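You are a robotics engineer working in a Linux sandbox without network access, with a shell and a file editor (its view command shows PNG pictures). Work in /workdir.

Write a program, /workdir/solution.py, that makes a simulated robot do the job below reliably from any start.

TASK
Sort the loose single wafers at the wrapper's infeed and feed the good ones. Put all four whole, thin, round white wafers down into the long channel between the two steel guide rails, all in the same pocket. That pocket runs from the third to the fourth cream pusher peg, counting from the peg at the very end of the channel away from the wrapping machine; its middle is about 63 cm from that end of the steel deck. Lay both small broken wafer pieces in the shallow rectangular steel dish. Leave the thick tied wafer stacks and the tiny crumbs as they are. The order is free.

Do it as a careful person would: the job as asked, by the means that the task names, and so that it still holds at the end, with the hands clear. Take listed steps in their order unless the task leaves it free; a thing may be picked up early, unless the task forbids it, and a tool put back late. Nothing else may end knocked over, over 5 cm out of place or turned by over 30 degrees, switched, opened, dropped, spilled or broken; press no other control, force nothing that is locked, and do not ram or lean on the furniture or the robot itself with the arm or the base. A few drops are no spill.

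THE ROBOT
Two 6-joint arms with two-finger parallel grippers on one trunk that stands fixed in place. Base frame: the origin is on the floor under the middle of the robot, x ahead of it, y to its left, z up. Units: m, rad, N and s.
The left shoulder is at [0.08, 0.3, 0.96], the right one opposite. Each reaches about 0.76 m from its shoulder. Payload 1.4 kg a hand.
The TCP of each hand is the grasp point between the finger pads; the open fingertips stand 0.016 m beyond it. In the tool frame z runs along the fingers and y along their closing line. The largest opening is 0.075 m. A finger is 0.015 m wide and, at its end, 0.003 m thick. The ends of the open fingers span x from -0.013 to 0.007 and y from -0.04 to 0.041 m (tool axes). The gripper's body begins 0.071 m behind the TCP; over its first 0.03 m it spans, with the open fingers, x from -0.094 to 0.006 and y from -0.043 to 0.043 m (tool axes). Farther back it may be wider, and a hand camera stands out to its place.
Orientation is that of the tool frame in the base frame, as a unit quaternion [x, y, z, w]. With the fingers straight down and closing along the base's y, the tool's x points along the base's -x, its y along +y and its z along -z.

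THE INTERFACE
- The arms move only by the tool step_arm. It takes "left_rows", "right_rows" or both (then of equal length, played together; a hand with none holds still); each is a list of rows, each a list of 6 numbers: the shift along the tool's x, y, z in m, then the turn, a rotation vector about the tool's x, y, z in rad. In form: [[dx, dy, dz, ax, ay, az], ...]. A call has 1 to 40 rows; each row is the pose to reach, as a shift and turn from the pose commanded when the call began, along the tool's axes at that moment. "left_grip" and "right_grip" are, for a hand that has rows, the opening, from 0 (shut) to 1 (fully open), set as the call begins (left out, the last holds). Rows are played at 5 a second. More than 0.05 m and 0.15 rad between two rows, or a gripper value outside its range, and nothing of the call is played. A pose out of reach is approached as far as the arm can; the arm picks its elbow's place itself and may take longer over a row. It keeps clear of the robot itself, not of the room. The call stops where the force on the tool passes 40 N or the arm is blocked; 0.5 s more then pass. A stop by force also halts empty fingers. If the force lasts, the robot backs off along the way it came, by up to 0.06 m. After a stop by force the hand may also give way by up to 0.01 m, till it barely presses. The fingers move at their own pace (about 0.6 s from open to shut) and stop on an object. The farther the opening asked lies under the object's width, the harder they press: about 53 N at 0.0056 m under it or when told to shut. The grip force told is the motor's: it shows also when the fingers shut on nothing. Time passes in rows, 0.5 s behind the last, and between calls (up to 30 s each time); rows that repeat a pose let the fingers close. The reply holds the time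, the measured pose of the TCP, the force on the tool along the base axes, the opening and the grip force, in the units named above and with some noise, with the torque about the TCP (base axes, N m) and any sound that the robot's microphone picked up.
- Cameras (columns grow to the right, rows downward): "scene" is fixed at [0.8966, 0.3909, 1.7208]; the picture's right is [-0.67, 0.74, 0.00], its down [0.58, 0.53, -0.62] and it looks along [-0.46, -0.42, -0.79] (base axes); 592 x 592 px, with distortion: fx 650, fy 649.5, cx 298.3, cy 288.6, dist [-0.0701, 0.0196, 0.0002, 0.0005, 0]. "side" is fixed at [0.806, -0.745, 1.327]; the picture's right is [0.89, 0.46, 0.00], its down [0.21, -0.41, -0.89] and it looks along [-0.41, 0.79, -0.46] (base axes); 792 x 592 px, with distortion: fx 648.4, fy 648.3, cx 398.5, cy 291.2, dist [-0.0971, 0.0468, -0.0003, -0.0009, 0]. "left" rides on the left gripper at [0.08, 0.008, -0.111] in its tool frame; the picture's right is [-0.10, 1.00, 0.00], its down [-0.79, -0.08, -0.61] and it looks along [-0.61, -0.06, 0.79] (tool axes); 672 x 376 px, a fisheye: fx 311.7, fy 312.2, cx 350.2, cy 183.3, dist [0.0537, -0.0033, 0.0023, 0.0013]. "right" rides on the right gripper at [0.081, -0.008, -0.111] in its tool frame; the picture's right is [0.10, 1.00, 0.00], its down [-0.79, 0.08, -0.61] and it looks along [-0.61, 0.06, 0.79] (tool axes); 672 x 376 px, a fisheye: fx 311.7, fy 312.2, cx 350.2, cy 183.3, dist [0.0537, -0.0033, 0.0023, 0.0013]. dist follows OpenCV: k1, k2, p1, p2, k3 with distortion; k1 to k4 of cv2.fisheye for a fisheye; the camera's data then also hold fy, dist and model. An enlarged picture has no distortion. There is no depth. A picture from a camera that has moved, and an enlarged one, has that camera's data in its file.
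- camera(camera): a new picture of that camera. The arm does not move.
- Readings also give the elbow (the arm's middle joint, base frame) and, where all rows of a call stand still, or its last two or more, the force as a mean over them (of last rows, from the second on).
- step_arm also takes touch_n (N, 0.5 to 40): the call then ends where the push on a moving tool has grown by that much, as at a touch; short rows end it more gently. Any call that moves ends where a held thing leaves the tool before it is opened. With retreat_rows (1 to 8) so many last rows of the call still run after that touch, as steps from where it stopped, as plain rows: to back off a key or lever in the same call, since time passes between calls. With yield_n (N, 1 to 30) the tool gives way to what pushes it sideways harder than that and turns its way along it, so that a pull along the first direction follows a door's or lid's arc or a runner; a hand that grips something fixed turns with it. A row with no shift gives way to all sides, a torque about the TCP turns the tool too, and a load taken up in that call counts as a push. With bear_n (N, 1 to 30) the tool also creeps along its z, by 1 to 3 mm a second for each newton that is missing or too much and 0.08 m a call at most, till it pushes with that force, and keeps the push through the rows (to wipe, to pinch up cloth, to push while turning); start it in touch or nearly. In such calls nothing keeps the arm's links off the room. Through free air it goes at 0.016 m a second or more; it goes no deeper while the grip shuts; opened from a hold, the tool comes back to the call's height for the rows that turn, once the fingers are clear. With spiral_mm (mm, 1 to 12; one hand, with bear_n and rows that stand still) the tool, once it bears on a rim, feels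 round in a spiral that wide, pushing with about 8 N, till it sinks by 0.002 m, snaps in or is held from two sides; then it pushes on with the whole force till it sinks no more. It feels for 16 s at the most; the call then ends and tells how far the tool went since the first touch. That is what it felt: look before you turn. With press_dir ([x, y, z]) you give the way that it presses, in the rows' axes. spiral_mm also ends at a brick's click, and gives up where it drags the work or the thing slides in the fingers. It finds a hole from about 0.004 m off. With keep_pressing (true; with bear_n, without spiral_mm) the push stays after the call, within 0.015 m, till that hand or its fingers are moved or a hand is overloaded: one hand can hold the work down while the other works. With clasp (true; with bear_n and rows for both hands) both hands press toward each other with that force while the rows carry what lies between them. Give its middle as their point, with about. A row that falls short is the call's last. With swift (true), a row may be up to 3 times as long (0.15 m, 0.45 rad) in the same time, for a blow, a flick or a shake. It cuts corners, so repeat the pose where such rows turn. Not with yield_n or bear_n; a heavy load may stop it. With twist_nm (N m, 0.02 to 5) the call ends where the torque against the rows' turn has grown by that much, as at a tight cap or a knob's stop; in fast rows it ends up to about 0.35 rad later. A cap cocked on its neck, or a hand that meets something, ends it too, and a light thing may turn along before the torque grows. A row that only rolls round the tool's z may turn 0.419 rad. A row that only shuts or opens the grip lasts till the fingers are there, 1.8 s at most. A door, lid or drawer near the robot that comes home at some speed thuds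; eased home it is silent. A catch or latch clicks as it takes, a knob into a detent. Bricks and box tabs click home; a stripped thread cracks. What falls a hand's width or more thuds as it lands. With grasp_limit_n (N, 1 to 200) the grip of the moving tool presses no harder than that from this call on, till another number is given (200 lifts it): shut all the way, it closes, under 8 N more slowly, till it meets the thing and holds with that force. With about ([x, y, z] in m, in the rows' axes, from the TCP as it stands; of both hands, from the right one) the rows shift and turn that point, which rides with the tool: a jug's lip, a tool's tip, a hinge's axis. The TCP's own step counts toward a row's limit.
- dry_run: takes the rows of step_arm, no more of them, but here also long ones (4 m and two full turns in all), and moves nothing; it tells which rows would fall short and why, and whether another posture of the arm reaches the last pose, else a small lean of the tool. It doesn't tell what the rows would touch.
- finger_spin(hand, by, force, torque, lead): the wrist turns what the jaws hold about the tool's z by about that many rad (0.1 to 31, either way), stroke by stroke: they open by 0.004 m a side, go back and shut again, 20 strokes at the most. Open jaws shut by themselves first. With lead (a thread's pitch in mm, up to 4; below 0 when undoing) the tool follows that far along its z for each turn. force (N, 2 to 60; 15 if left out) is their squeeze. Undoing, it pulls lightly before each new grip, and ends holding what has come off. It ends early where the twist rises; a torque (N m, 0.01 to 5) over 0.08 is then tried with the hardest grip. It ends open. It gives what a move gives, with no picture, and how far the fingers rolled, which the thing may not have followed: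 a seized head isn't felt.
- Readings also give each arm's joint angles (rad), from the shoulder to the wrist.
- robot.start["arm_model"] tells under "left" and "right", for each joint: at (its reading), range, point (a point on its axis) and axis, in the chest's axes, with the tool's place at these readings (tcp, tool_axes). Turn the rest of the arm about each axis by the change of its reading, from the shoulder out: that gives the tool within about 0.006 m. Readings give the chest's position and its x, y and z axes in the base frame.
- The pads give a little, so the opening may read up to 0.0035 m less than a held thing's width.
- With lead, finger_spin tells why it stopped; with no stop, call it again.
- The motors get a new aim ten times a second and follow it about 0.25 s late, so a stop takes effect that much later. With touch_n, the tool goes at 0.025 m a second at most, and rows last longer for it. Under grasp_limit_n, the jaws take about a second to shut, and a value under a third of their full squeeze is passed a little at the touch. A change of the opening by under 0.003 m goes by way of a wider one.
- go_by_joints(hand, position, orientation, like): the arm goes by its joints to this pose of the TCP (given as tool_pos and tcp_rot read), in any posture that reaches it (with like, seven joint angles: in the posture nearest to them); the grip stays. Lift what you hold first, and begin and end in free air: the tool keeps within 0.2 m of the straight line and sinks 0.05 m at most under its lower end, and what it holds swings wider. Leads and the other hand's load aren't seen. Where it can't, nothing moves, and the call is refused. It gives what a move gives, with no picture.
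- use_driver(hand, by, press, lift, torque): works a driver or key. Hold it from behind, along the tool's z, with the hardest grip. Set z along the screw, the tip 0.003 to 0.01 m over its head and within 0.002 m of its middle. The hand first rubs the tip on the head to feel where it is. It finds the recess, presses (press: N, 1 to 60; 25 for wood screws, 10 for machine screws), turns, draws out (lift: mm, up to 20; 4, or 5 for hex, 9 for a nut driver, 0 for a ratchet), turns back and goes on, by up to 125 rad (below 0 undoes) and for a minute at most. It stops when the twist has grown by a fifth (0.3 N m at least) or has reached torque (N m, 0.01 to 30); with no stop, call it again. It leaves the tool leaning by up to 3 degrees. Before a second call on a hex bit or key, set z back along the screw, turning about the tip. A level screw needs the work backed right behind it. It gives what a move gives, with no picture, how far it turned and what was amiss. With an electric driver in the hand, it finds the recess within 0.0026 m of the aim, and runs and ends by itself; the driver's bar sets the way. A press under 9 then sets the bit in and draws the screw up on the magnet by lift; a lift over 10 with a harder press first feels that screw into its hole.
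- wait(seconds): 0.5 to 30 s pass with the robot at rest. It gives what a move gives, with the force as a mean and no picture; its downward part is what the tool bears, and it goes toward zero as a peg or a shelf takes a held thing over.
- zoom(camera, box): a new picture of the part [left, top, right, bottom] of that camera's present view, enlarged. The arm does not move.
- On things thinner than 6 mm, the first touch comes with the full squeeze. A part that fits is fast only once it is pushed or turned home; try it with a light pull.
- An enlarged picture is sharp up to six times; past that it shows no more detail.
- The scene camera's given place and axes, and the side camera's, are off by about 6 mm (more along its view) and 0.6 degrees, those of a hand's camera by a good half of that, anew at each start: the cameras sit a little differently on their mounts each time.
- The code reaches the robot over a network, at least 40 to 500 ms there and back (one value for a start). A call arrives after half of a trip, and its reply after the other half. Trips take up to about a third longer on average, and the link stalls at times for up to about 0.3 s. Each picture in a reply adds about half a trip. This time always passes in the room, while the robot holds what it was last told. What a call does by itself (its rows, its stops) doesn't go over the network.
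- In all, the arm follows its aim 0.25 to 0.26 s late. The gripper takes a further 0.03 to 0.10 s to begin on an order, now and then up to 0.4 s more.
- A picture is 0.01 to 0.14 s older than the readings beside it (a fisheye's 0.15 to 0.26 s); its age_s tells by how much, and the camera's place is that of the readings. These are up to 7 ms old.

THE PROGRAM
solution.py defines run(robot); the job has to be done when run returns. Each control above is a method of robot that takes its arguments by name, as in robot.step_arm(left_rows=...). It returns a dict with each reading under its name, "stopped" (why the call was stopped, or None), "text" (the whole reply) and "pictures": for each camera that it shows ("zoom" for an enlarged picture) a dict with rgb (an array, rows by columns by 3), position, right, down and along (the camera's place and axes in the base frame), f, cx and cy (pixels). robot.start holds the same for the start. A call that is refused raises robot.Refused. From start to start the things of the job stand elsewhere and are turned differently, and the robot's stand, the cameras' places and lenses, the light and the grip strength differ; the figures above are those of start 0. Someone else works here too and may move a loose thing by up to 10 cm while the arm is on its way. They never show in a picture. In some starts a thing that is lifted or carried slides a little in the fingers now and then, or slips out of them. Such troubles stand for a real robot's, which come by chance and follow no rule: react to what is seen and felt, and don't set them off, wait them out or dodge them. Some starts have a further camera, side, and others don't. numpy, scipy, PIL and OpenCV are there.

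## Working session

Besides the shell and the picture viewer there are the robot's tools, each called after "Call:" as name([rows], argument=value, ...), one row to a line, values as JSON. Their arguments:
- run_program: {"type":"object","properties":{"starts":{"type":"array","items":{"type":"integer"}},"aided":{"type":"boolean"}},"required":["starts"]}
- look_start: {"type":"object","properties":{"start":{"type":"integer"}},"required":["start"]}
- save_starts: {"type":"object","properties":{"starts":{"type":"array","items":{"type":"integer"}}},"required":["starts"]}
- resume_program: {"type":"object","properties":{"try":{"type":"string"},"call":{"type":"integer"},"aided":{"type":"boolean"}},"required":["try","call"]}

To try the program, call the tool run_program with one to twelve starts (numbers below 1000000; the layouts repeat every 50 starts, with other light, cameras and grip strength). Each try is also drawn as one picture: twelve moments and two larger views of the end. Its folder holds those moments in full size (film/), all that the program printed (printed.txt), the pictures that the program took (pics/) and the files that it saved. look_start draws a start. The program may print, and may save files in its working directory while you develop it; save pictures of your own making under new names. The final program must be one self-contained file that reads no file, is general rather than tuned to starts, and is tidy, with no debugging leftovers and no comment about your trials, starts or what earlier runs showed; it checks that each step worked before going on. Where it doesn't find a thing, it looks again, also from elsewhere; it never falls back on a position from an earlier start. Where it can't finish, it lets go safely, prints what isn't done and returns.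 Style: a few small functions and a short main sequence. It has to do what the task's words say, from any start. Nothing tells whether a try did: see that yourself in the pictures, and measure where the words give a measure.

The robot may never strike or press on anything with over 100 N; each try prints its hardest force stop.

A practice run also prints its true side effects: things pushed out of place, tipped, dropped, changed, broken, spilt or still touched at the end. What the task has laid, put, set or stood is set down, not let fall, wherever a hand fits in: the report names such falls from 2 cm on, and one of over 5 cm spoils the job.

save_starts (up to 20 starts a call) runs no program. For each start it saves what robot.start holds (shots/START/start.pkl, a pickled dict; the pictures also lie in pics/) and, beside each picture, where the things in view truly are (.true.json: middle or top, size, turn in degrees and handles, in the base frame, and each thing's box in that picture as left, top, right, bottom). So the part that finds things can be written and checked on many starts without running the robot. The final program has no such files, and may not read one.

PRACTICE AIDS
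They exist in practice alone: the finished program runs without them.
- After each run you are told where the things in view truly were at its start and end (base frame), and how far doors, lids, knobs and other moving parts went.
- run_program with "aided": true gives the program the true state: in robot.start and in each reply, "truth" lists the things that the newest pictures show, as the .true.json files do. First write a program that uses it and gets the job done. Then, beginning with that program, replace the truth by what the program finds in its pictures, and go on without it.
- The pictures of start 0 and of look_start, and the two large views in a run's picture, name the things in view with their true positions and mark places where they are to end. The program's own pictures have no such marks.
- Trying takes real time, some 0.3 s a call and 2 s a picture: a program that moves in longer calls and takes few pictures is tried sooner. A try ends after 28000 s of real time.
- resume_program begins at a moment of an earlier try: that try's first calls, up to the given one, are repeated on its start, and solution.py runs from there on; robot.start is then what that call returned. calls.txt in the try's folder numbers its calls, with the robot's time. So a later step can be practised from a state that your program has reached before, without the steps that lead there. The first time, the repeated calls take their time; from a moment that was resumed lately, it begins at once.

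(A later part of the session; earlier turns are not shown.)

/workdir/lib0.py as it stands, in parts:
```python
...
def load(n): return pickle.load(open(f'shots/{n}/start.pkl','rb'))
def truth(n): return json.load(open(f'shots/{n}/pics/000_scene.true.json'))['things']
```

```bash
cd /workdir; ls -R runs/004_start0 | head -60; cat runs/004_start0/calls.txt; cat runs/004_start0/pics/001*.json
```

```text
runs/004_start0:
calls.txt
film
film.png
pics
printed.txt
solution.py

runs/004_start0/film:
00_0s.png
01_0s.png
02_0s.png
03_0s.png
04_0s.png
05_0s.png
06_3s.png
07_3s.png
08_3s.png
09_3s.png
10_3s.png
11_3s.png

runs/004_start0/pics:
000_left.json
000_left.png
000_right.json
000_right.png
000_scene.json
000_scene.png
000_side.json
000_side.png
001_zoom.json
001_zoom.png
002_zoom.json
002_zoom.png
003_zoom.json
003_zoom.png
004_zoom.json
004_zoom.png
005_zoom.json
005_zoom.png
006_zoom.json
006_zoom.png
007_zoom.json
007_zoom.png
008_zoom.json
008_zoom.png
1 0.2 s zoom
2 0.6 s zoom
3 1.1 s zoom
4 1.4 s zoom
5 1.9 s zoom
6 2.4 s zoom
7 2.7 s zoom
8 3.2 s zoom
{"position": [0.806, -0.745, 1.327], "right": [0.887, 0.4617, 0.0], "down": [0.213, -0.4093, -0.8872], "along": [-0.4096, 0.787, -0.4614], "f": 1380.2, "cx": -97.6, "cy": -82.9, "age_s": 0.103}
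```

View /workdir/runs/004_start0/film.png

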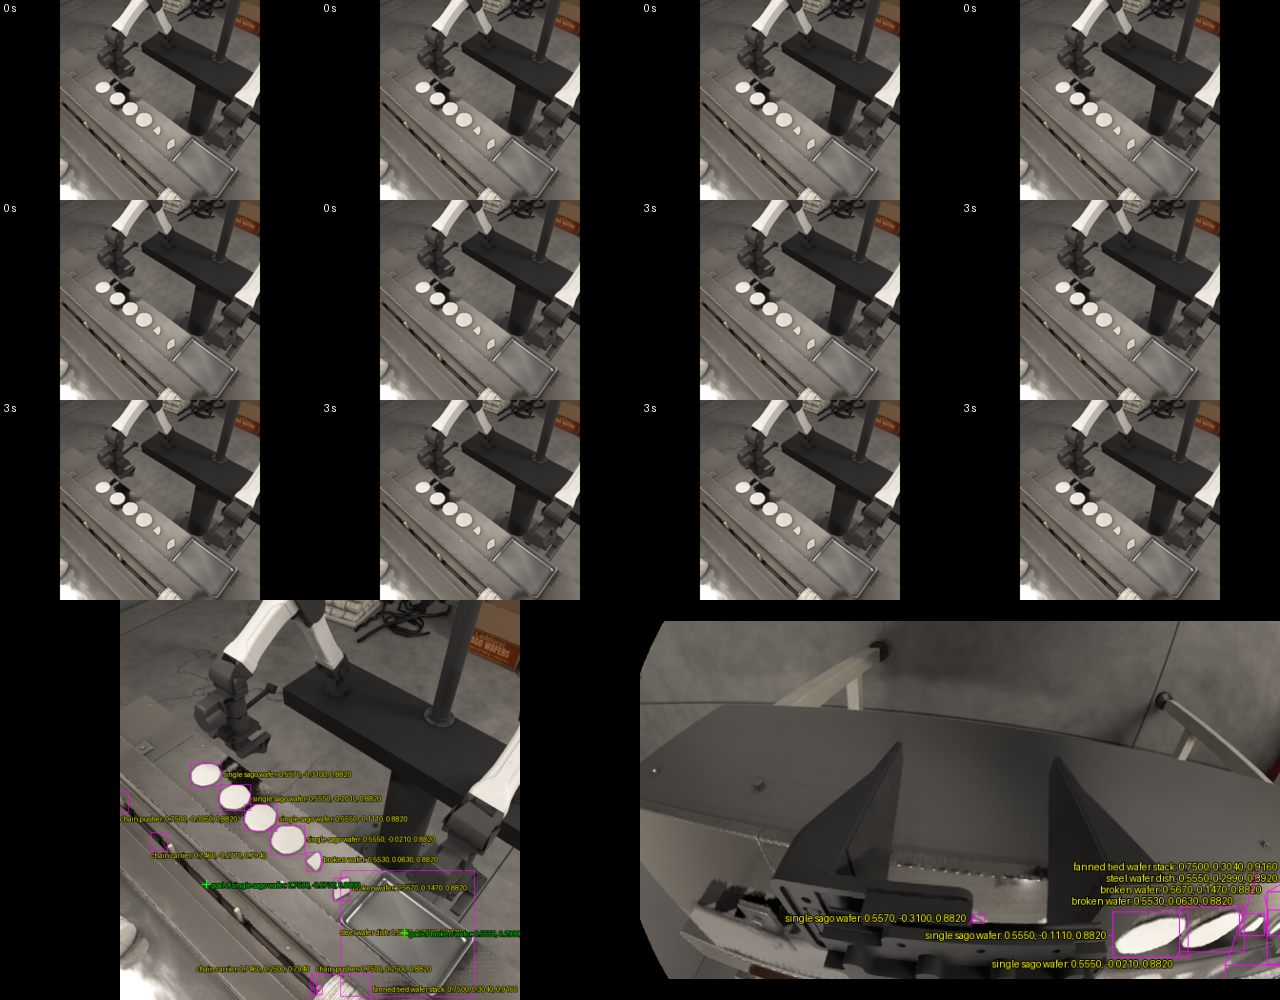

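```bash
cd /workdir; cat > mont.py <<'E'
import sys
from PIL import Image, ImageDraw
def mont(files,out,cols=2,w=None):
    ims=[Image.open(f).convert('RGB') for f in files]
    if w: ims=[i.resize((w,int(i.height*w/i.width)),Image.LANCZOS) for i in ims]
    W=max(i.width for i in ims); H=max(i.height for i in ims)
    im=Image.new('RGB',(W*cols,H*((len(ims)+cols-1)//cols)))
    d=ImageDraw.Draw(im)
    for k,i in enumerate(ims):
        im.paste(i,(W*(k%cols),H*(k//cols))); d.text((W*(k%cols)+3,H*(k//cols)+3),files[k].split('/')[-1],fill=(255,255,0))
    im.save(out)
if __name__=='__main__':
    mont(sys.argv[4:],sys.argv[1],int(sys.argv[2]),int(sys.argv[3]) or None)
E
python3 mont.py my/m.png 2 0 runs/004_start0/pics/00[1235]_zoom.png; python3 mont.py my/m2.png 2 0 runs/004_start0/pics/00[4678]_zoom.png
```

```text
(no output)
```

View /workdir/my/m.png

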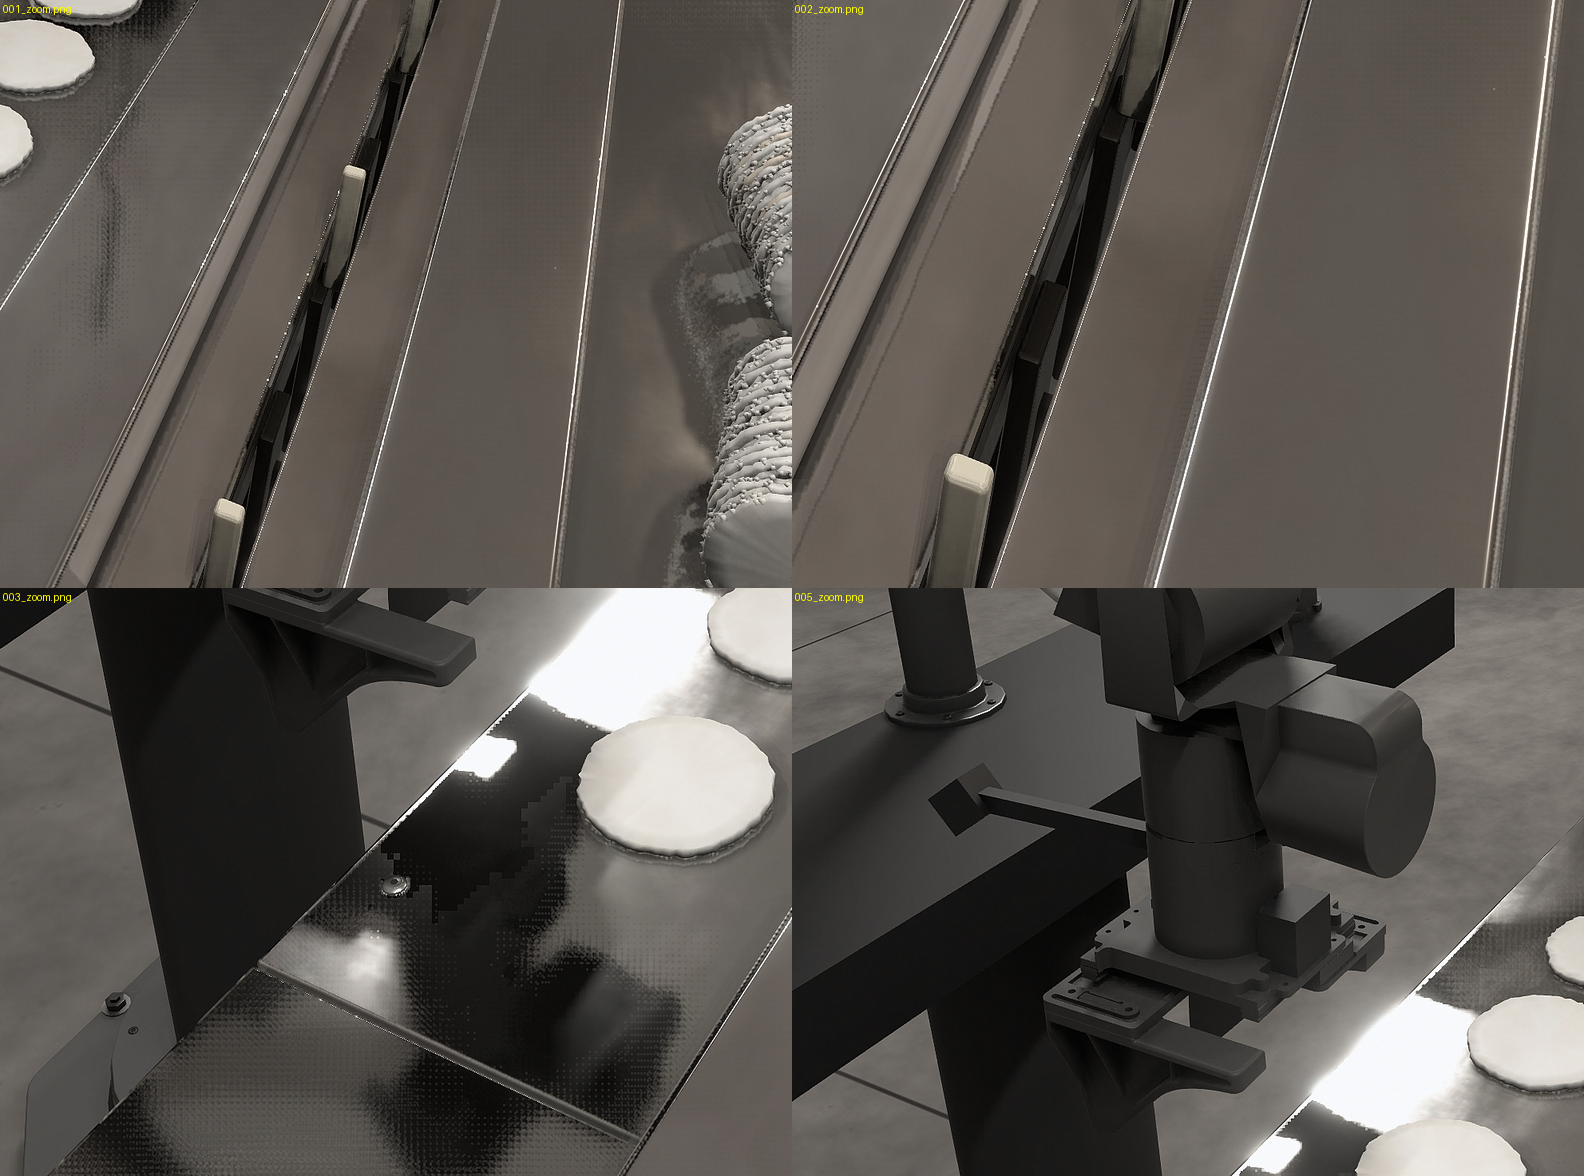

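View /workdir/my/m2.png

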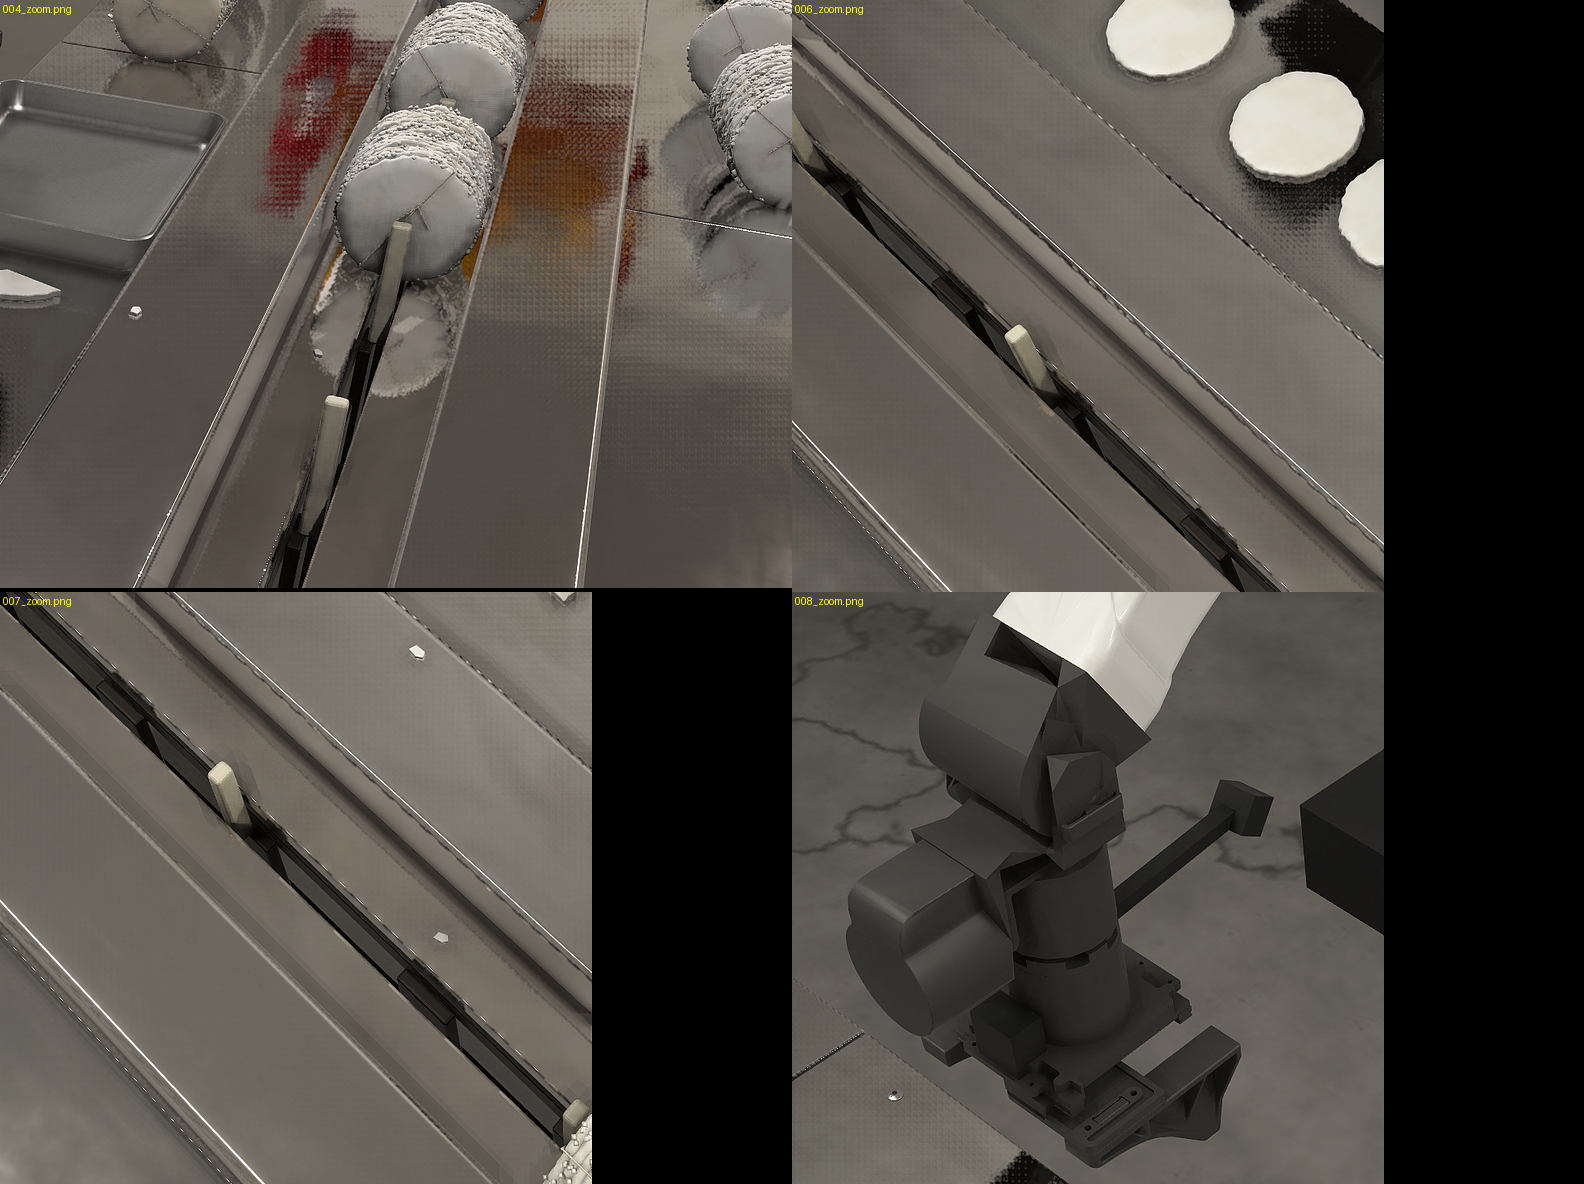

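```bash
cd /workdir; cat > cam.py <<'E'
import numpy as np, json, cv2
from PIL import Image
def loadpic(path):
    p=json.load(open(path.replace('.png','.json'))); p['rgb']=np.array(Image.open(path).convert('RGB')); return p
def camR(p):
    R=np.array([p['right'],p['down'],p['along']],float).T
    u,_,v=np.linalg.svd(R); return u@v
def lens(p,c):
    c=np.asarray(c,float); x,y,z=c[...,0],c[...,1],c[...,2]
    m=p.get('model'); f=p['f']; fy=p.get('fy',f)
    if m=='fisheye':
        r=np.hypot(x,y)+1e-12; t=np.arctan2(r,z); k=p['dist']; t2=t*t
        s=t*(1+t2*(k[0]+t2*(k[1]+t2*(k[2]+t2*k[3]))))/r
        a,b=x*s,y*s
    else:
        a,b=x/z,y/z
        if m=='radial':
            k1,k2,p1,p2,k3=p['dist']; r2=a*a+b*b; s=1+r2*(k1+r2*(k2+r2*k3))
            a,b=a*s+2*p1*a*b+p2*(r2+2*a*a), b*s+p1*(r2+2*b*b)+2*p2*a*b
    return np.stack([f*a+p['cx'],fy*b+p['cy']],-1)
def project(p,X): return lens(p,(np.asarray(X,float)-p['position'])@camR(p))
def unlens(p,uv):
    uv=np.asarray(uv,float); f=p['f']; fy=p.get('fy',f); m=p.get('model')
    a=(uv[...,0]-p['cx'])/f; b=(uv[...,1]-p['cy'])/fy
    if m=='fisheye':
        d=np.hypot(a,b)+1e-12; t=d.copy(); k=p['dist']
        for _ in range(20):
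            t2=t*t; t=d/(1+t2*(k[0]+t2*(k[1]+t2*(k[2]+t2*k[3]))))
        return np.stack([a/d*np.sin(t),b/d*np.sin(t),np.cos(t)],-1)
    x,y=a.copy(),b.copy()
    if m=='radial':
        k1,k2,p1,p2,k3=p['dist']
        for _ in range(20):
            r2=x*x+y*y; s=1+r2*(k1+r2*(k2+r2*k3))
            x,y=(a-2*p1*x*y-p2*(r2+2*x*x))/s,(b-p1*(r2+2*y*y)-2*p2*x*y)/s
    v=np.stack([x,y,np.ones_like(x)],-1); return v/np.linalg.norm(v,axis=-1,keepdims=True)
def rays(p,uv): return unlens(p,uv)@camR(p).T
def onplane(p,uv,z):
    d=rays(p,uv); o=np.asarray(p['position']); return o+d*((z-o[2])/d[...,2])[...,None]
def ortho(p,x0,x1,y0,y1,z,res):
    # rows: x decreasing downward (far at top), columns: y decreasing to the right
    xs=np.arange(x1,x0,-res); ys=np.arange(y1,y0,-res)
    X,Y=np.meshgrid(xs,ys,indexing='ij'); P=np.stack([X,Y,np.full_like(X,z)],-1)
    c=(P-p['position'])@camR(p); uv=lens(p,c).astype(np.float32)
    uv[c[...,2]<0.02*np.linalg.norm(c,axis=-1)]=-10
    return cv2.remap(p['rgb'],uv[...,0],uv[...,1],cv2.INTER_CUBIC)
E
cat > t1.py <<'E'
from cam import *; from lib0 import *
ims=[]
for n in [0,1,6,7,10,11,20,25]:
    s=load(n); T=truth(n); pk=[t['top'] for t in T if t['name']=='tail feed pocket'][0]
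    o=ortho(s['pictures']['scene'],pk[0]-0.32,pk[0]+0.15,pk[1]-0.7,pk[1]+0.7,0.88,0.0016)
    ims.append(o)
Image.fromarray(np.vstack([np.hstack(ims[i:i+2]) for i in range(0,8,2)])).save('my/m.png')
E
python3 t1.py
```

```text
(no output)
```

View /workdir/my/m.png

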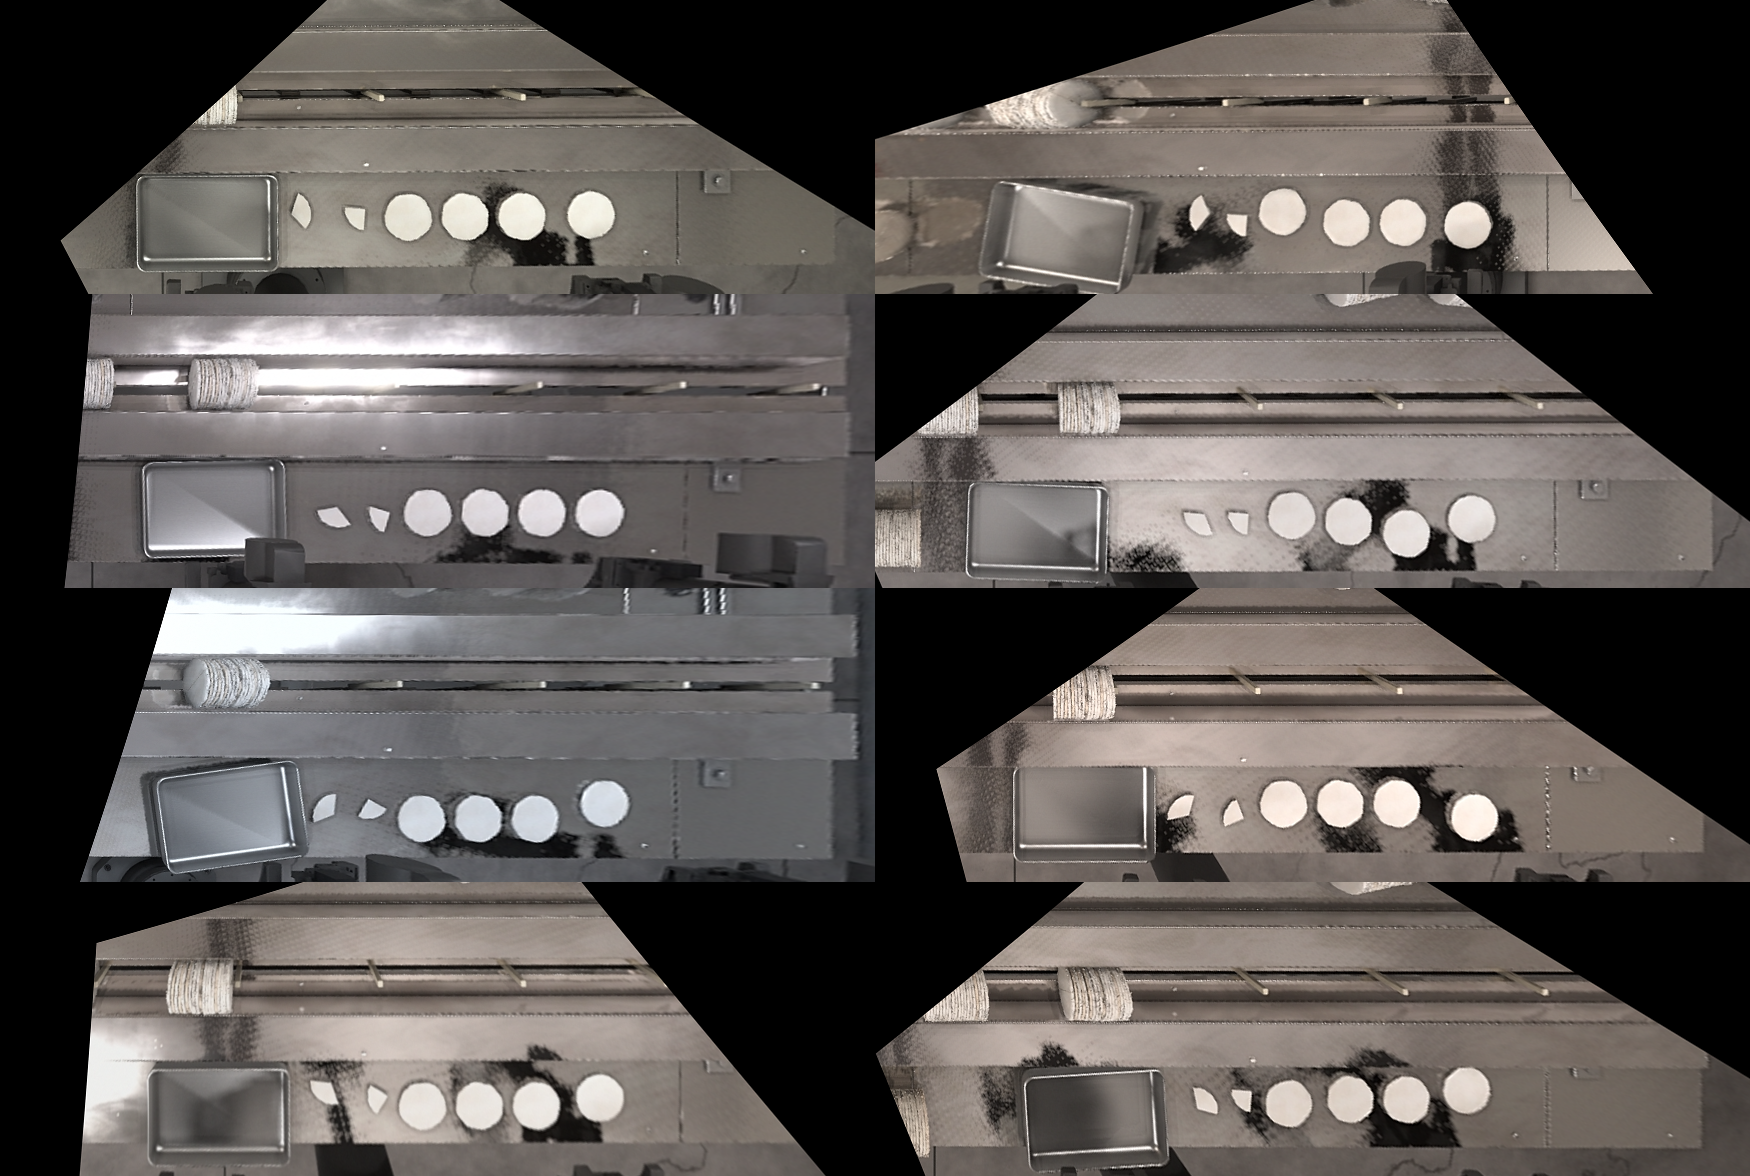

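```bash
cd /workdir; cat > t2.py <<'E'
from cam import *; from lib0 import *
from scipy.spatial.transform import Rotation as Ro
from scipy.optimize import least_squares
from scipy import ndimage as ni
def refine(p,T):
    W=[t['centre'] for t in T if t['name']=='single sago wafer']
    obs=[];X=[]
    for w in W:
        o=ortho(p,w[0]-0.07,w[0]+0.07,w[1]-0.07,w[1]+0.07,0.883,0.001).astype(np.float32).mean(2)
        yy,xx=np.mgrid[-45:46,-45:46]; r=np.hypot(xx,yy)
        K=((r<36)&(r>32))/((r<36)&(r>32)).sum()-((r>38)&(r<42))/((r>38)&(r<42)).sum()
        c=cv2.filter2D(o,-1,K.astype(np.float32)); c=c[50:90,50:90]; i,j=np.unravel_index(c.argmax(),c.shape)
        if c.max()<40: continue
        obs.append([w[0]+0.07-(i+50)*0.001-w[0],w[1]+0.07-(j+50)*0.001-w[1]])
    if len(obs)<3: return None
    return np.median(obs,0)
xs=np.arange(-0.32,0.16,0.0005); zs=np.arange(0.86,0.95,0.0005)
acc=np.zeros((len(zs),len(xs))); 
for n in range(30):
  s=load(n); T=truth(n); pk=[t['top'] for t in T if t['name']=='tail feed pocket'][0]
  for c in ('scene','side'):
    p=s['pictures'][c]; d=refine(p,T)
    if d is None: continue
    p['position']=p['position']-[d[0],d[1],0]
    g=p['rgb'].astype(np.float32).mean(2)
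    A=0
    for y in np.arange(-0.15,0.1,0.005):
        X,Z=np.meshgrid(xs+pk[0],zs); P=np.stack([X,np.full_like(X,pk[1]+y),Z],-1)
        uv=project(p,P).astype(np.float32); A=A+cv2.remap(g,uv[...,0],uv[...,1],cv2.INTER_LINEAR,borderMode=cv2.BORDER_REPLICATE)/50
    G=np.abs(np.gradient(np.log(A+10),axis=1)); acc+=np.sqrt(G)
im=(acc-acc.min())/(acc.max()-acc.min())*255
im=cv2.resize(im[::-1].astype(np.uint8),None,fx=2,fy=2); im=cv2.cvtColor(im,cv2.COLOR_GRAY2RGB)
for x in np.arange(-0.3,0.16,0.02):
    u=int((x-xs[0])/0.00025); cv2.line(im,(u,0),(u,8),(255,255,0)); cv2.putText(im,'%d'%round(x*1000),(u-12,20),0,0.4,(255,255,0))
for z in np.arange(0.87,0.95,0.01):
    v=int((zs[-1]-z)/0.00025); cv2.line(im,(0,v),(1920,v),(0,90,0)); cv2.putText(im,'%.2f'%z,(2,v),0,0.4,(255,255,0))
Image.fromarray(im).save('my/m.png')
E
time python3 t2.py
```

```text
real	0m34.833s
user	0m27.509s
sys	0m8.657s
```

View /workdir/my/m.png

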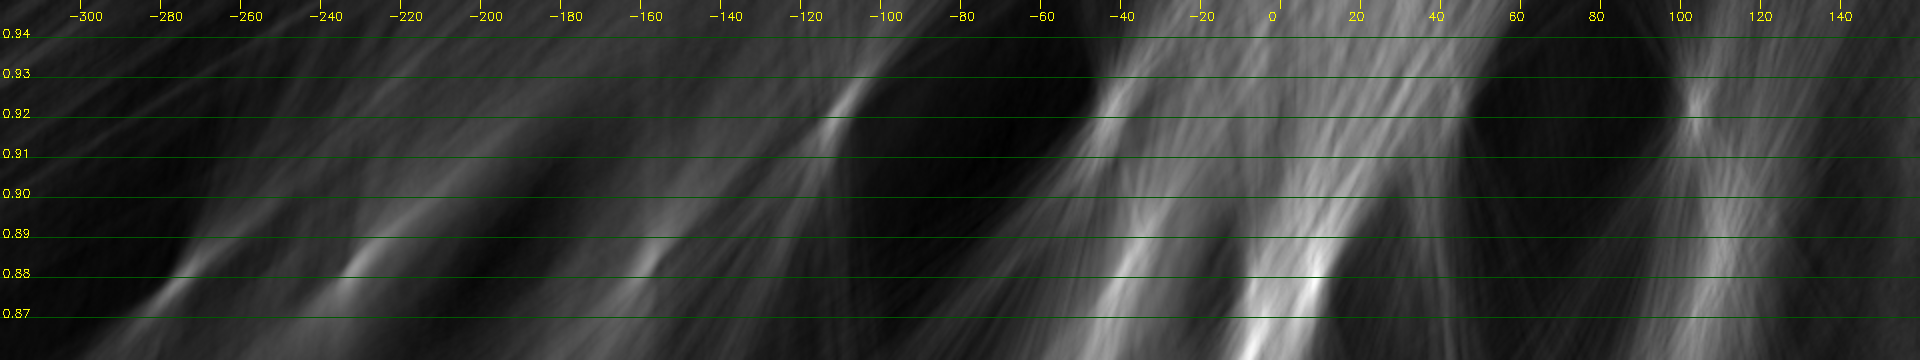

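```bash
cd /workdir; cat > kin.py <<'E'
import numpy as np
from scipy.spatial.transform import Rotation as Ro
from scipy.optimize import least_squares
def fk(m,q,chest=(0,0,0.96)):
    R=np.eye(3); t=np.zeros(3)
    for a,p,d in zip(m['axis'],m['point'],np.asarray(q)-m['at']):
        a=np.array(a,float)
        if not a.any(): continue
        r=Ro.from_rotvec(a/np.linalg.norm(a)*d).as_matrix(); p=np.array(p)
        t=t+R@(p-r@p); R=R@r
    return R@m['tcp']+t+chest, R@np.array(m['tool_axes']).T
DOWN=np.diag([-1.,1,-1])
def rot(yaw,tilt,roll=0):
    return Ro.from_euler('ZYX',[yaw,-tilt,roll]).as_matrix()@DOWN
def ik(m,p,R,q0=None):
    idx=[0,1,3,4,5,6]; lo=np.array(m['range'])[idx,0]; hi=np.array(m['range'])[idx,1]
    q0=np.array(m['at'] if q0 is None else q0)
    def full(x):
        q=np.zeros(7); q[idx]=x; return q
    def f(x):
        pp,RR=fk(m,full(x)); return np.r_[pp-p,0.2*Ro.from_matrix(RR@R.T).as_rotvec()]
    r=least_squares(f,np.clip(q0[idx],lo+1e-3,hi-1e-3),bounds=(lo,hi)); return full(r.x),np.linalg.norm(r.fun)
E
cat > t3.py <<'E'
from kin import *; from lib0 import *
M=load(0)['arm_model']
for hand,x,y in [('right',.75,-.12),('right',.75,-.073),('left',.75,.075),('left',.75,.027),('right',.65,-.073),('left',.65,.027),('right',.555,-.3),('right',.58,-.02),('right',.56,.074),('left',.555,-.229),('left',.555,-.12),('left',.555,0.06)]:
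    sy=.3 if hand=='left' else -.3
    az=np.arctan2(y-sy,x-.06)
    for yaw in (az,az/2,0):
        for tilt in range(0,90,1):
            R=rot(yaw,np.radians(tilt)); tip=np.array([x,y,0.897 if x>.6 else .881]); p=tip-R@[0.007,0,0.016]
            q,e=ik(M[hand],p,R)
            if e<3e-4 and q[3]>0.4: break
        print(hand,x,y,'yaw %.0f'%np.degrees(yaw),'min tilt',tilt,q.round(2))
E
time python3 t3.py
cat > solution.py <<'E'
import numpy as np, time
from scipy.spatial.transform import Rotation as Ro
DOWN=np.diag([-1.,1,-1])
def rot(yaw,tilt,roll=0):
    return Ro.from_euler('ZYX',[yaw,-tilt,roll]).as_matrix()@DOWN
def run(robot):
    print([k for k in dir(robot) if not k.startswith('_')])
    t=time.time()
    r=robot.step_arm(right_rows=[[0,0,-0.03*i,0,0,0] for i in range(1,5)])
    print(time.time()-t,r['text'],list(r),list(r['pictures']))
    print(r.get('truth'))
    t=time.time()
    r=robot.go_by_joints(hand='right',position=[0.52,-0.31,0.97],orientation=list(Ro.from_matrix(rot(0,np.radians(30))).as_quat()))
    print(time.time()-t,r['text'],list(r),list(r['pictures']))
    t=time.time()
    r=robot.camera(camera='right')
    print(time.time()-t,r['text'],list(r),list(r['pictures']))
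    r=robot.dry_run(right_rows=[[0,0,0.05*i,0,0,0] for i in range(1,8)])
    print(r['text'],list(r))
    r=robot.wait(seconds=1); print(r['text'])
    r=robot.step_arm(right_rows=[[0,0,0.03,0,0,0],[0,0,0.06,0,0,0]])
    print(r['text'],list(r['pictures']))
    robot.camera(camera='right')
    robot.zoom(camera='right',box=[200,50,500,250])
    robot.camera(camera='side')
E
```

```text
right 0.75 -0.12 yaw 15 min tilt 59 [0.26 1.23 0.   0.49 0.4  1.57 0.  ]
right 0.75 -0.12 yaw 7 min tilt 59 [0.28 1.25 0.   0.44 0.43 1.7  0.08]
right 0.75 -0.12 yaw 0 min tilt 61 [0.31 1.22 0.   0.52 0.36 1.84 0.16]
right 0.75 -0.073 yaw 18 min tilt 62 [0.32 1.29 0.   0.41 0.36 1.57 0.  ]
right 0.75 -0.073 yaw 9 min tilt 63 [0.36 1.27 0.   0.45 0.32 1.75 0.09]
right 0.75 -0.073 yaw 0 min tilt 65 [0.39 1.3  0.   0.42 0.32 1.93 0.17]
left 0.75 0.075 yaw -18 min tilt 62 [0.32 1.27 0.   0.44 0.35 1.57 0.  ]
left 0.75 0.075 yaw -9 min tilt 63 [0.35 1.26 0.   0.48 0.31 1.74 0.09]
left 0.75 0.075 yaw 0 min tilt 65 [0.39 1.28 0.   0.45 0.3  1.92 0.17]
left 0.75 0.027 yaw -22 min tilt 67 [0.38 1.3  0.   0.47 0.21 1.57 0.  ]
left 0.75 0.027 yaw -11 min tilt 68 [0.42 1.31 0.   0.45 0.21 1.79 0.09]
left 0.75 0.027 yaw 0 min tilt 72 [0.47 1.33 0.   0.46 0.13 2.02 0.16]
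right 0.65 -0.073 yaw 21 min tilt 40 [0.37 1.15 0.   0.42 0.87 1.57 0.  ]
right 0.65 -0.073 yaw 11 min tilt 41 [0.39 1.12 0.   0.5  0.82 1.71 0.16]
right 0.65 -0.073 yaw 0 min tilt 42 [0.42 1.16 0.   0.41 0.88 1.85 0.32]
left 0.65 0.027 yaw -25 min tilt 44 [0.43 1.15 0.   0.46 0.76 1.57 0.  ]
left 0.65 0.027 yaw -12 min tilt 45 [0.47 1.14 0.   0.49 0.74 1.75 0.18]
left 0.65 0.027 yaw 0 min tilt 48 [0.51 1.13 0.   0.53 0.71 1.94 0.36]
right 0.555 -0.3 yaw 0 min tilt 10 [0.   1.12 0.   0.42 1.43 1.57 0.  ]
right 0.555 -0.3 yaw 0 min tilt 10 [0.   1.12 0.   0.42 1.43 1.57 0.  ]
right 0.555 -0.3 yaw 0 min tilt 10 [0.   1.12 0.   0.42 1.43 1.57 0.  ]
right 0.58 -0.02 yaw 28 min tilt 31 [0.49 1.09 0.   0.54 0.97 1.57 0.  ]
right 0.58 -0.02 yaw 14 min tilt 31 [0.52 1.13 0.   0.46 1.03 1.71 0.23]
right 0.58 -0.02 yaw 0 min tilt 33 [0.54 1.14 0.   0.45 1.04 1.86 0.47]
right 0.56 0.074 yaw 37 min tilt 38 [0.64 1.12 0.   0.53 0.82 1.57 0.  ]
right 0.56 0.074 yaw 18 min tilt 39 [0.69 1.15 0.   0.48 0.87 1.8  0.29]
right 0.56 0.074 yaw 0 min tilt 44 [0.74 1.18 0.   0.44 0.9  2.06 0.58]
left 0.555 -0.229 yaw -47 min tilt 61 [0.82 1.28 0.   0.47 0.33 1.57 0.  ]
left 0.555 -0.229 yaw -23 min tilt 66 [0.92 1.32 0.   0.46 0.27 2.03 0.22]
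left 0.555 -0.229 yaw 0 min tilt 89 [ 1.03  1.61  0.    0.24 -0.25  2.59  0.03]
left 0.555 -0.12 yaw -40 min tilt 43 [0.7  1.16 0.   0.49 0.73 1.57 0.  ]
left 0.555 -0.12 yaw -20 min tilt 45 [0.76 1.18 0.   0.48 0.74 1.86 0.3 ]
left 0.555 -0.12 yaw 0 min tilt 53 [0.84 1.21 0.   0.46 0.74 2.2  0.59]
left 0.555 0.06 yaw -26 min tilt 22 [0.45 1.11 0.   0.46 1.19 1.57 0.  ]
left 0.555 0.06 yaw -13 min tilt 22 [0.46 1.13 0.   0.41 1.22 1.66 0.22]
left 0.555 0.06 yaw 0 min tilt 23 [0.47 1.13 0.   0.43 1.23 1.75 0.44]
real	0m38.821s
user	0m38.837s
sys	0m0.136s
```

Call:
run_program(starts=[0], aided=true)

```text
start 0: the program ran to its end; ended at 8 s after 9 calls; force stops 0; side effects: none; picture: runs/005_start0/film.png
truly, at the start (base frame, m): broken wafer middle [0.553, 0.063, 0.882], turned 90.0 degrees; wafer dish top [0.555, 0.299, 0.883], turned 90.0 degrees; broken wafer middle [0.567, 0.147, 0.882], turned -131.0 degrees; single sago wafer middle [0.555, -0.021, 0.882], turned 90.0 degrees; tail feed pocket top [0.75, -0.073, 0.88], turned 90.0 degrees; single sago wafer middle [0.555, -0.111, 0.882], turned 90.0 degrees; single sago wafer middle [0.555, -0.201, 0.882], turned 90.0 degrees; single sago wafer middle [0.557, -0.31, 0.882], turned 130.0 degrees; steel wafer dish middle [0.555, 0.299, 0.892], turned 90.0 degrees; medium tied wafer stack middle [0.55, 0.6, 0.917], turned 90.0 degrees; fanned tied wafer stack middle [0.75, 0.304, 0.916], turned 90.0 degrees; chain pusher middle [0.75, 0.25, 0.882], slid to -0.0 (shut -0.104, open 0.004); chain carrier middle [0.746, -0.277, 0.794], slid to 0.0 (shut -0.363, open 1.749); chain pusher middle [0.75, -0.395, 0.882], slid to -0.0 (shut -0.104, open 0.004); chain carrier middle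 [0.746, 0.25, 0.794], slid to 0.0 (shut -0.89, open 1.223); chain carrier middle [0.745, 0.368, 0.794], slid to 0.0 (shut -1.008, open 1.104)
truly, at the end (base frame, m): broken wafer middle [0.553, 0.063, 0.882], turned 90.0 degrees; wafer dish top [0.555, 0.299, 0.883], turned 90.0 degrees; broken wafer middle [0.567, 0.147, 0.882], turned -131.0 degrees; single sago wafer middle [0.555, -0.021, 0.882], turned 90.0 degrees; tail feed pocket top [0.75, -0.073, 0.88], turned 90.0 degrees; single sago wafer middle [0.555, -0.111, 0.882], turned 90.0 degrees; single sago wafer middle [0.555, -0.201, 0.882], turned 90.0 degrees; single sago wafer middle [0.557, -0.31, 0.882], turned 130.0 degrees; steel wafer dish middle [0.555, 0.299, 0.892], turned 90.0 degrees; chain pusher middle [0.75, -0.395, 0.882], slid to -0.0 (shut -0.104, open 0.004); chain carrier middle [0.746, -0.277, 0.794], slid to 0.0 (shut -0.363, open 1.749); chain pusher middle [0.75, -0.18, 0.882], slid to -0.0 (shut -0.104, open 0.004); chain pusher middle [0.75, -0.277, 0.782], slid to -0.0 (shut -0.004, open 0.104); chain carrier middle [0.746, -0.395, 0.794], slid to 0.0 (shut -0.244, open 1.868); chain carrier middle [0.746, -0.18, 0.794], slid to 0.0 (shut -0.46, open 1.653); chain carrier middle [0.746, -0.492, 0.794], slid to 0.0 (shut -0.148, open 1.965)
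truly, parts that move: chain pusher slides from -104 (shut) to 4 (open) mm: -0 at the start, -0 to -0 on the way, -0 at the end; chain carrier slides from -363 (shut) to 1749 (open) mm: 0 at the start, 0 to 0 on the way, 0 at the end; chain carrier slides from -890 (shut) to 1223 (open) mm: 0 at the start, 0 to 0 on the way, 0 at the end; chain carrier slides from -1008 (shut) to 1104 (open) mm: 0 at the start, 0 to 0 on the way, 0 at the end; chain carrier slides from -793 (shut) to 1320 (open) mm: 0 at the start, 0 to 0 on the way, 0 at the end; chain pusher slides from -4 (shut) to 104 (open) mm: -0 at the start, -0 to -0 on the way, -0 at the end; chain carrier slides from -244 (shut) to 1868 (open) mm: 0 at the start, 0 to 0 on the way, 0 at the end; chain carrier slides from -460 (shut) to 1653 (open) mm: 0 at the start, 0 to 0 on the way, 0 at the end
lbow: [0.1905, -0.3038, 1.2017]
chest position: [0.0001, 0.0001, 0.9598]
chest axes: [[1.0, 0.0, 0.0], [0.0, 1.0, 0.0], [0.0, 0.0, 1.0]] ['stopped', 'text', 'clock', 'left_tool_pos', 'left_tcp_rot', 'left_wrist_force', 'left_moment', 'left_gripper_width', 'left_grip_force', 'left_joint angles', 'left_elbow', 'right_tool_pos', 'right_tcp_rot', 'right_wrist_force', 'right_moment', 'right_gripper_width', 'right_grip_force', 'right_joint angles', 'right_elbow', 'chest position', 'chest axes', 'truth', 'pictures'] []
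2.133864164352417 taken ['stopped', 'text', 'taken', 'truth', 'pictures'] ['right']
right hand would fall short: row 7 (row 7: the arm is stretched; short by 0.035 m and 0.0 rad; no clear posture reaches the last pose from here; it does with the tool turned by [0.0, -0.524, 0.0] rad about the base axes) ['stopped', 'text', 'right hand would fall short', 'truth', 'pictures']
clock: 5.2
left_tool_pos: [0.3968, 0.3031, 0.886]
left_tcp_rot: [-0.001, 1.0, 0.004, 0.0]
left_wrist_force: [-0.5, -0.4, -0.4]
left_mean force: [0.18, 0.01, 0.02]
left_moment: [-0.04, -0.01, -0.01]
left_gripper_width: 0.0752
left_grip_force: 0.0
left_joint angles: [-0.005, 0.464, 0.0, 1.627, 1.051, 1.578, -0.005]
left_elbow: [0.1979, 0.3048, 1.1975]
right_tool_pos: [0.5206, -0.3098, 0.9635]
right_tcp_rot: [0.002, 0.968, -0.001, 0.249]
right_wrist_force: [3.1, 0.6, 0.0]
right_mean force: [2.9, 0.12, -0.4]
right_moment: [0.04, 0.0, -0.02]
right_gripper_width: 0.0751
right_grip_force: 0.1
right_joint angles: [-0.023, 0.433, 0.0, 1.396, 0.808, 1.564, -0.014]
right_elbow: [0.1905, -0.3038, 1.2017]
chest position: [0.0001, 0.0001, 0.9598]
chest axes: [[1.0, 0.0, 0.0], [0.0, 1.0, 0.0], [0.0, 0.0, 1.0]]
clock: 6.4
left_tool_pos: [0.3968, 0.3032, 0.886]
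left_tcp_rot: [-0.001, 1.0, 0.004, 0.0]
left_wrist_force: [-0.8, 1.1, 0.4]
left_moment: [0.0, -0.01, -0.01]
left_gripper_width: 0.0752
left_grip_force: 0.0
left_joint angles: [-0.005, 0.464, 0.0, 1.627, 1.051, 1.578, -0.005]
left_elbow: [0.1979, 0.3048, 1.1975]
right_tool_pos: [0.5514, -0.3107, 0.9231]
right_tcp_rot: [0.002, 0.964, -0.002, 0.265]
right_wrist_force: [-4.6, 0.5, 1.2]
right_moment: [0.04, 0.0, -0.05]
right_gripper_width: 0.0751
right_grip_force: 0.1
right_joint angles: [-0.023, 0.545, 0.0, 1.4, 0.661, 1.564, -0.017]
right_elbow: [0.2184, -0.3046, 1.1862]
right joints allow a turn about the tool's z of: [2.094, -2.094]
chest position: [0.0001, 0.0001, 0.9598]
chest axes: [[1.0, 0.0, 0.0], [0.0, 1.0, 0.0], [0.0, 0.0, 1.0]] []
```

```bash
cd /workdir; head -c 2500 runs/005_start0/printed.txt; ls runs/005_start0/pics; cat runs/005_start0/calls.txt; python3 mont.py my/m.png 2 0 $(ls runs/005_start0/pics/*.png | grep -v 000_); for f in runs/005_start0/pics/*zoom.json; do cat $f; done
```

```text
['Refused', 'start']
2.079878330230713 clock: 1.5
left_tool_pos: [0.3968, 0.3032, 0.886]
left_tcp_rot: [-0.001, 1.0, 0.004, 0.0]
left_wrist_force: [-0.3, 0.1, 0.3]
left_moment: [0.02, 0.02, -0.02]
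left_gripper_width: 0.0752
left_grip_force: 0.1
left_joint angles: [-0.005, 0.464, 0.0, 1.627, 1.051, 1.578, -0.005]
left_elbow: [0.1979, 0.3048, 1.1975]
right_tool_pos: [0.3961, -0.3024, 1.0037]
right_tcp_rot: [-0.001, 1.0, -0.004, 0.0]
right_wrist_force: [0.8, 0.0, -0.3]
right_moment: [-0.01, -0.03, 0.01]
right_gripper_width: 0.0751
right_grip_force: 0.1
right_joint angles: [-0.003, 0.438, 0.0, 1.194, 1.51, 1.578, -0.005]
right_elbow: [0.1918, -0.2978, 1.2005]
right joints allow a turn about the tool's z of: [2.094, -2.094]
chest position: [0.0001, 0.0001, 0.9598]
chest axes: [[1.0, 0.0, 0.0], [0.0, 1.0, 0.0], [0.0, 0.0, 1.0]] ['stopped', 'text', 'clock', 'left_tool_pos', 'left_tcp_rot', 'left_wrist_force', 'left_moment', 'left_gripper_width', 'left_grip_force', 'left_joint angles', 'left_elbow', 'right_tool_pos', 'right_tcp_rot', 'right_wrist_force', 'right_moment', 'right_gripper_width', 'right_grip_force', 'right_joint angles', 'right_elbow', "right joints allow a turn about the tool's z of", 'chest position', 'chest axes', 'truth', 'pictures'] []
[{'name': 'broken wafer', 'centre': [0.553, 0.063, 0.882], 'size': [0.033, 0.036, 0.004], 'yaw': 90.0, 'tilt': 0, 'foot_top_z': [0.88, 0.884]}, {'name': 'wafer dish', 'top': [0.555, 0.299, 0.883], 'size': [0.2, 0.13], 'yaw': 90.0}, {'name': 'broken wafer', 'centre': [0.567, 0.147, 0.882], 'size': [0.046, 0.037, 0.004], 'yaw': -131.0, 'tilt': 0, 'foot_top_z': [0.88, 0.884]}, {'name': 'single sago wafer', 'centre': [0.555, -0.021, 0.882], 'size': [0.074, 0.074, 0.004], 'yaw': 90.0, 'tilt': 0, 'foot_top_z': [0.88, 0.884]}, {'name': 'tail feed pocket', 'top': [0.75, -0.073, 0.88], 'size': [0.196, 0.078], 'yaw': 90.0}, {'name': 'single sago wafer', 'centre': [0.555, -0.111, 0.882], 'size': [0.074, 0.074, 0.004], 'yaw': 90.0, 'tilt':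 0, 'foot_top_z': [0.88, 0.884]}, {'name': 'single sago wafer', 'centre': [0.555, -0.201, 0.882], 'size': [0.074, 0.074, 0.004], 'yaw': 90.0, 'tilt': 0, 'foot_top_z': [0.88, 0.884]}, {'name': 'single sago wafer', 'centre': [0.557, -0.31, 0.882], 'size': [0.074, 0.074, 0.004], 'yaw': 130.0, 'tilt': 0, 'foot_top_z': [0.88, 0.884]}, {'name': 'steel wafer dish', 'centre': [0.555, 0.299, 0.892], 'size': [0.22, 0.15, 0.025], 'yaw': 90.0, 'tilt': 0, 'foot_top_z': [0.88, 0.905]}, {'name': 'medium tie000_left.json
000_left.png
000_right.json
000_right.png
000_scene.json
000_scene.png
000_side.json
000_side.png
003_right.json
003_right.png
008_right.json
008_right.png
009_zoom.json
009_zoom.png
010_side.json
010_side.png
1 1.5 s step_arm
2 2.7 s go_by_joints
3 3.0 s camera
4 3.4 s dry_run
5 5.2 s wait
6 6.4 s step_arm
7 6.7 s camera
8 7.1 s zoom
9 7.5 s camera
{"position": [0.4255, -0.3172, 0.9771], "right": [-0.0792, 0.9956, -0.0504], "down": [0.365, 0.076, 0.9279], "along": [0.9276, 0.055, -0.3695], "f": 615.9, "cx": 336.4, "cy": 413.5, "age_s": 0.193}
```

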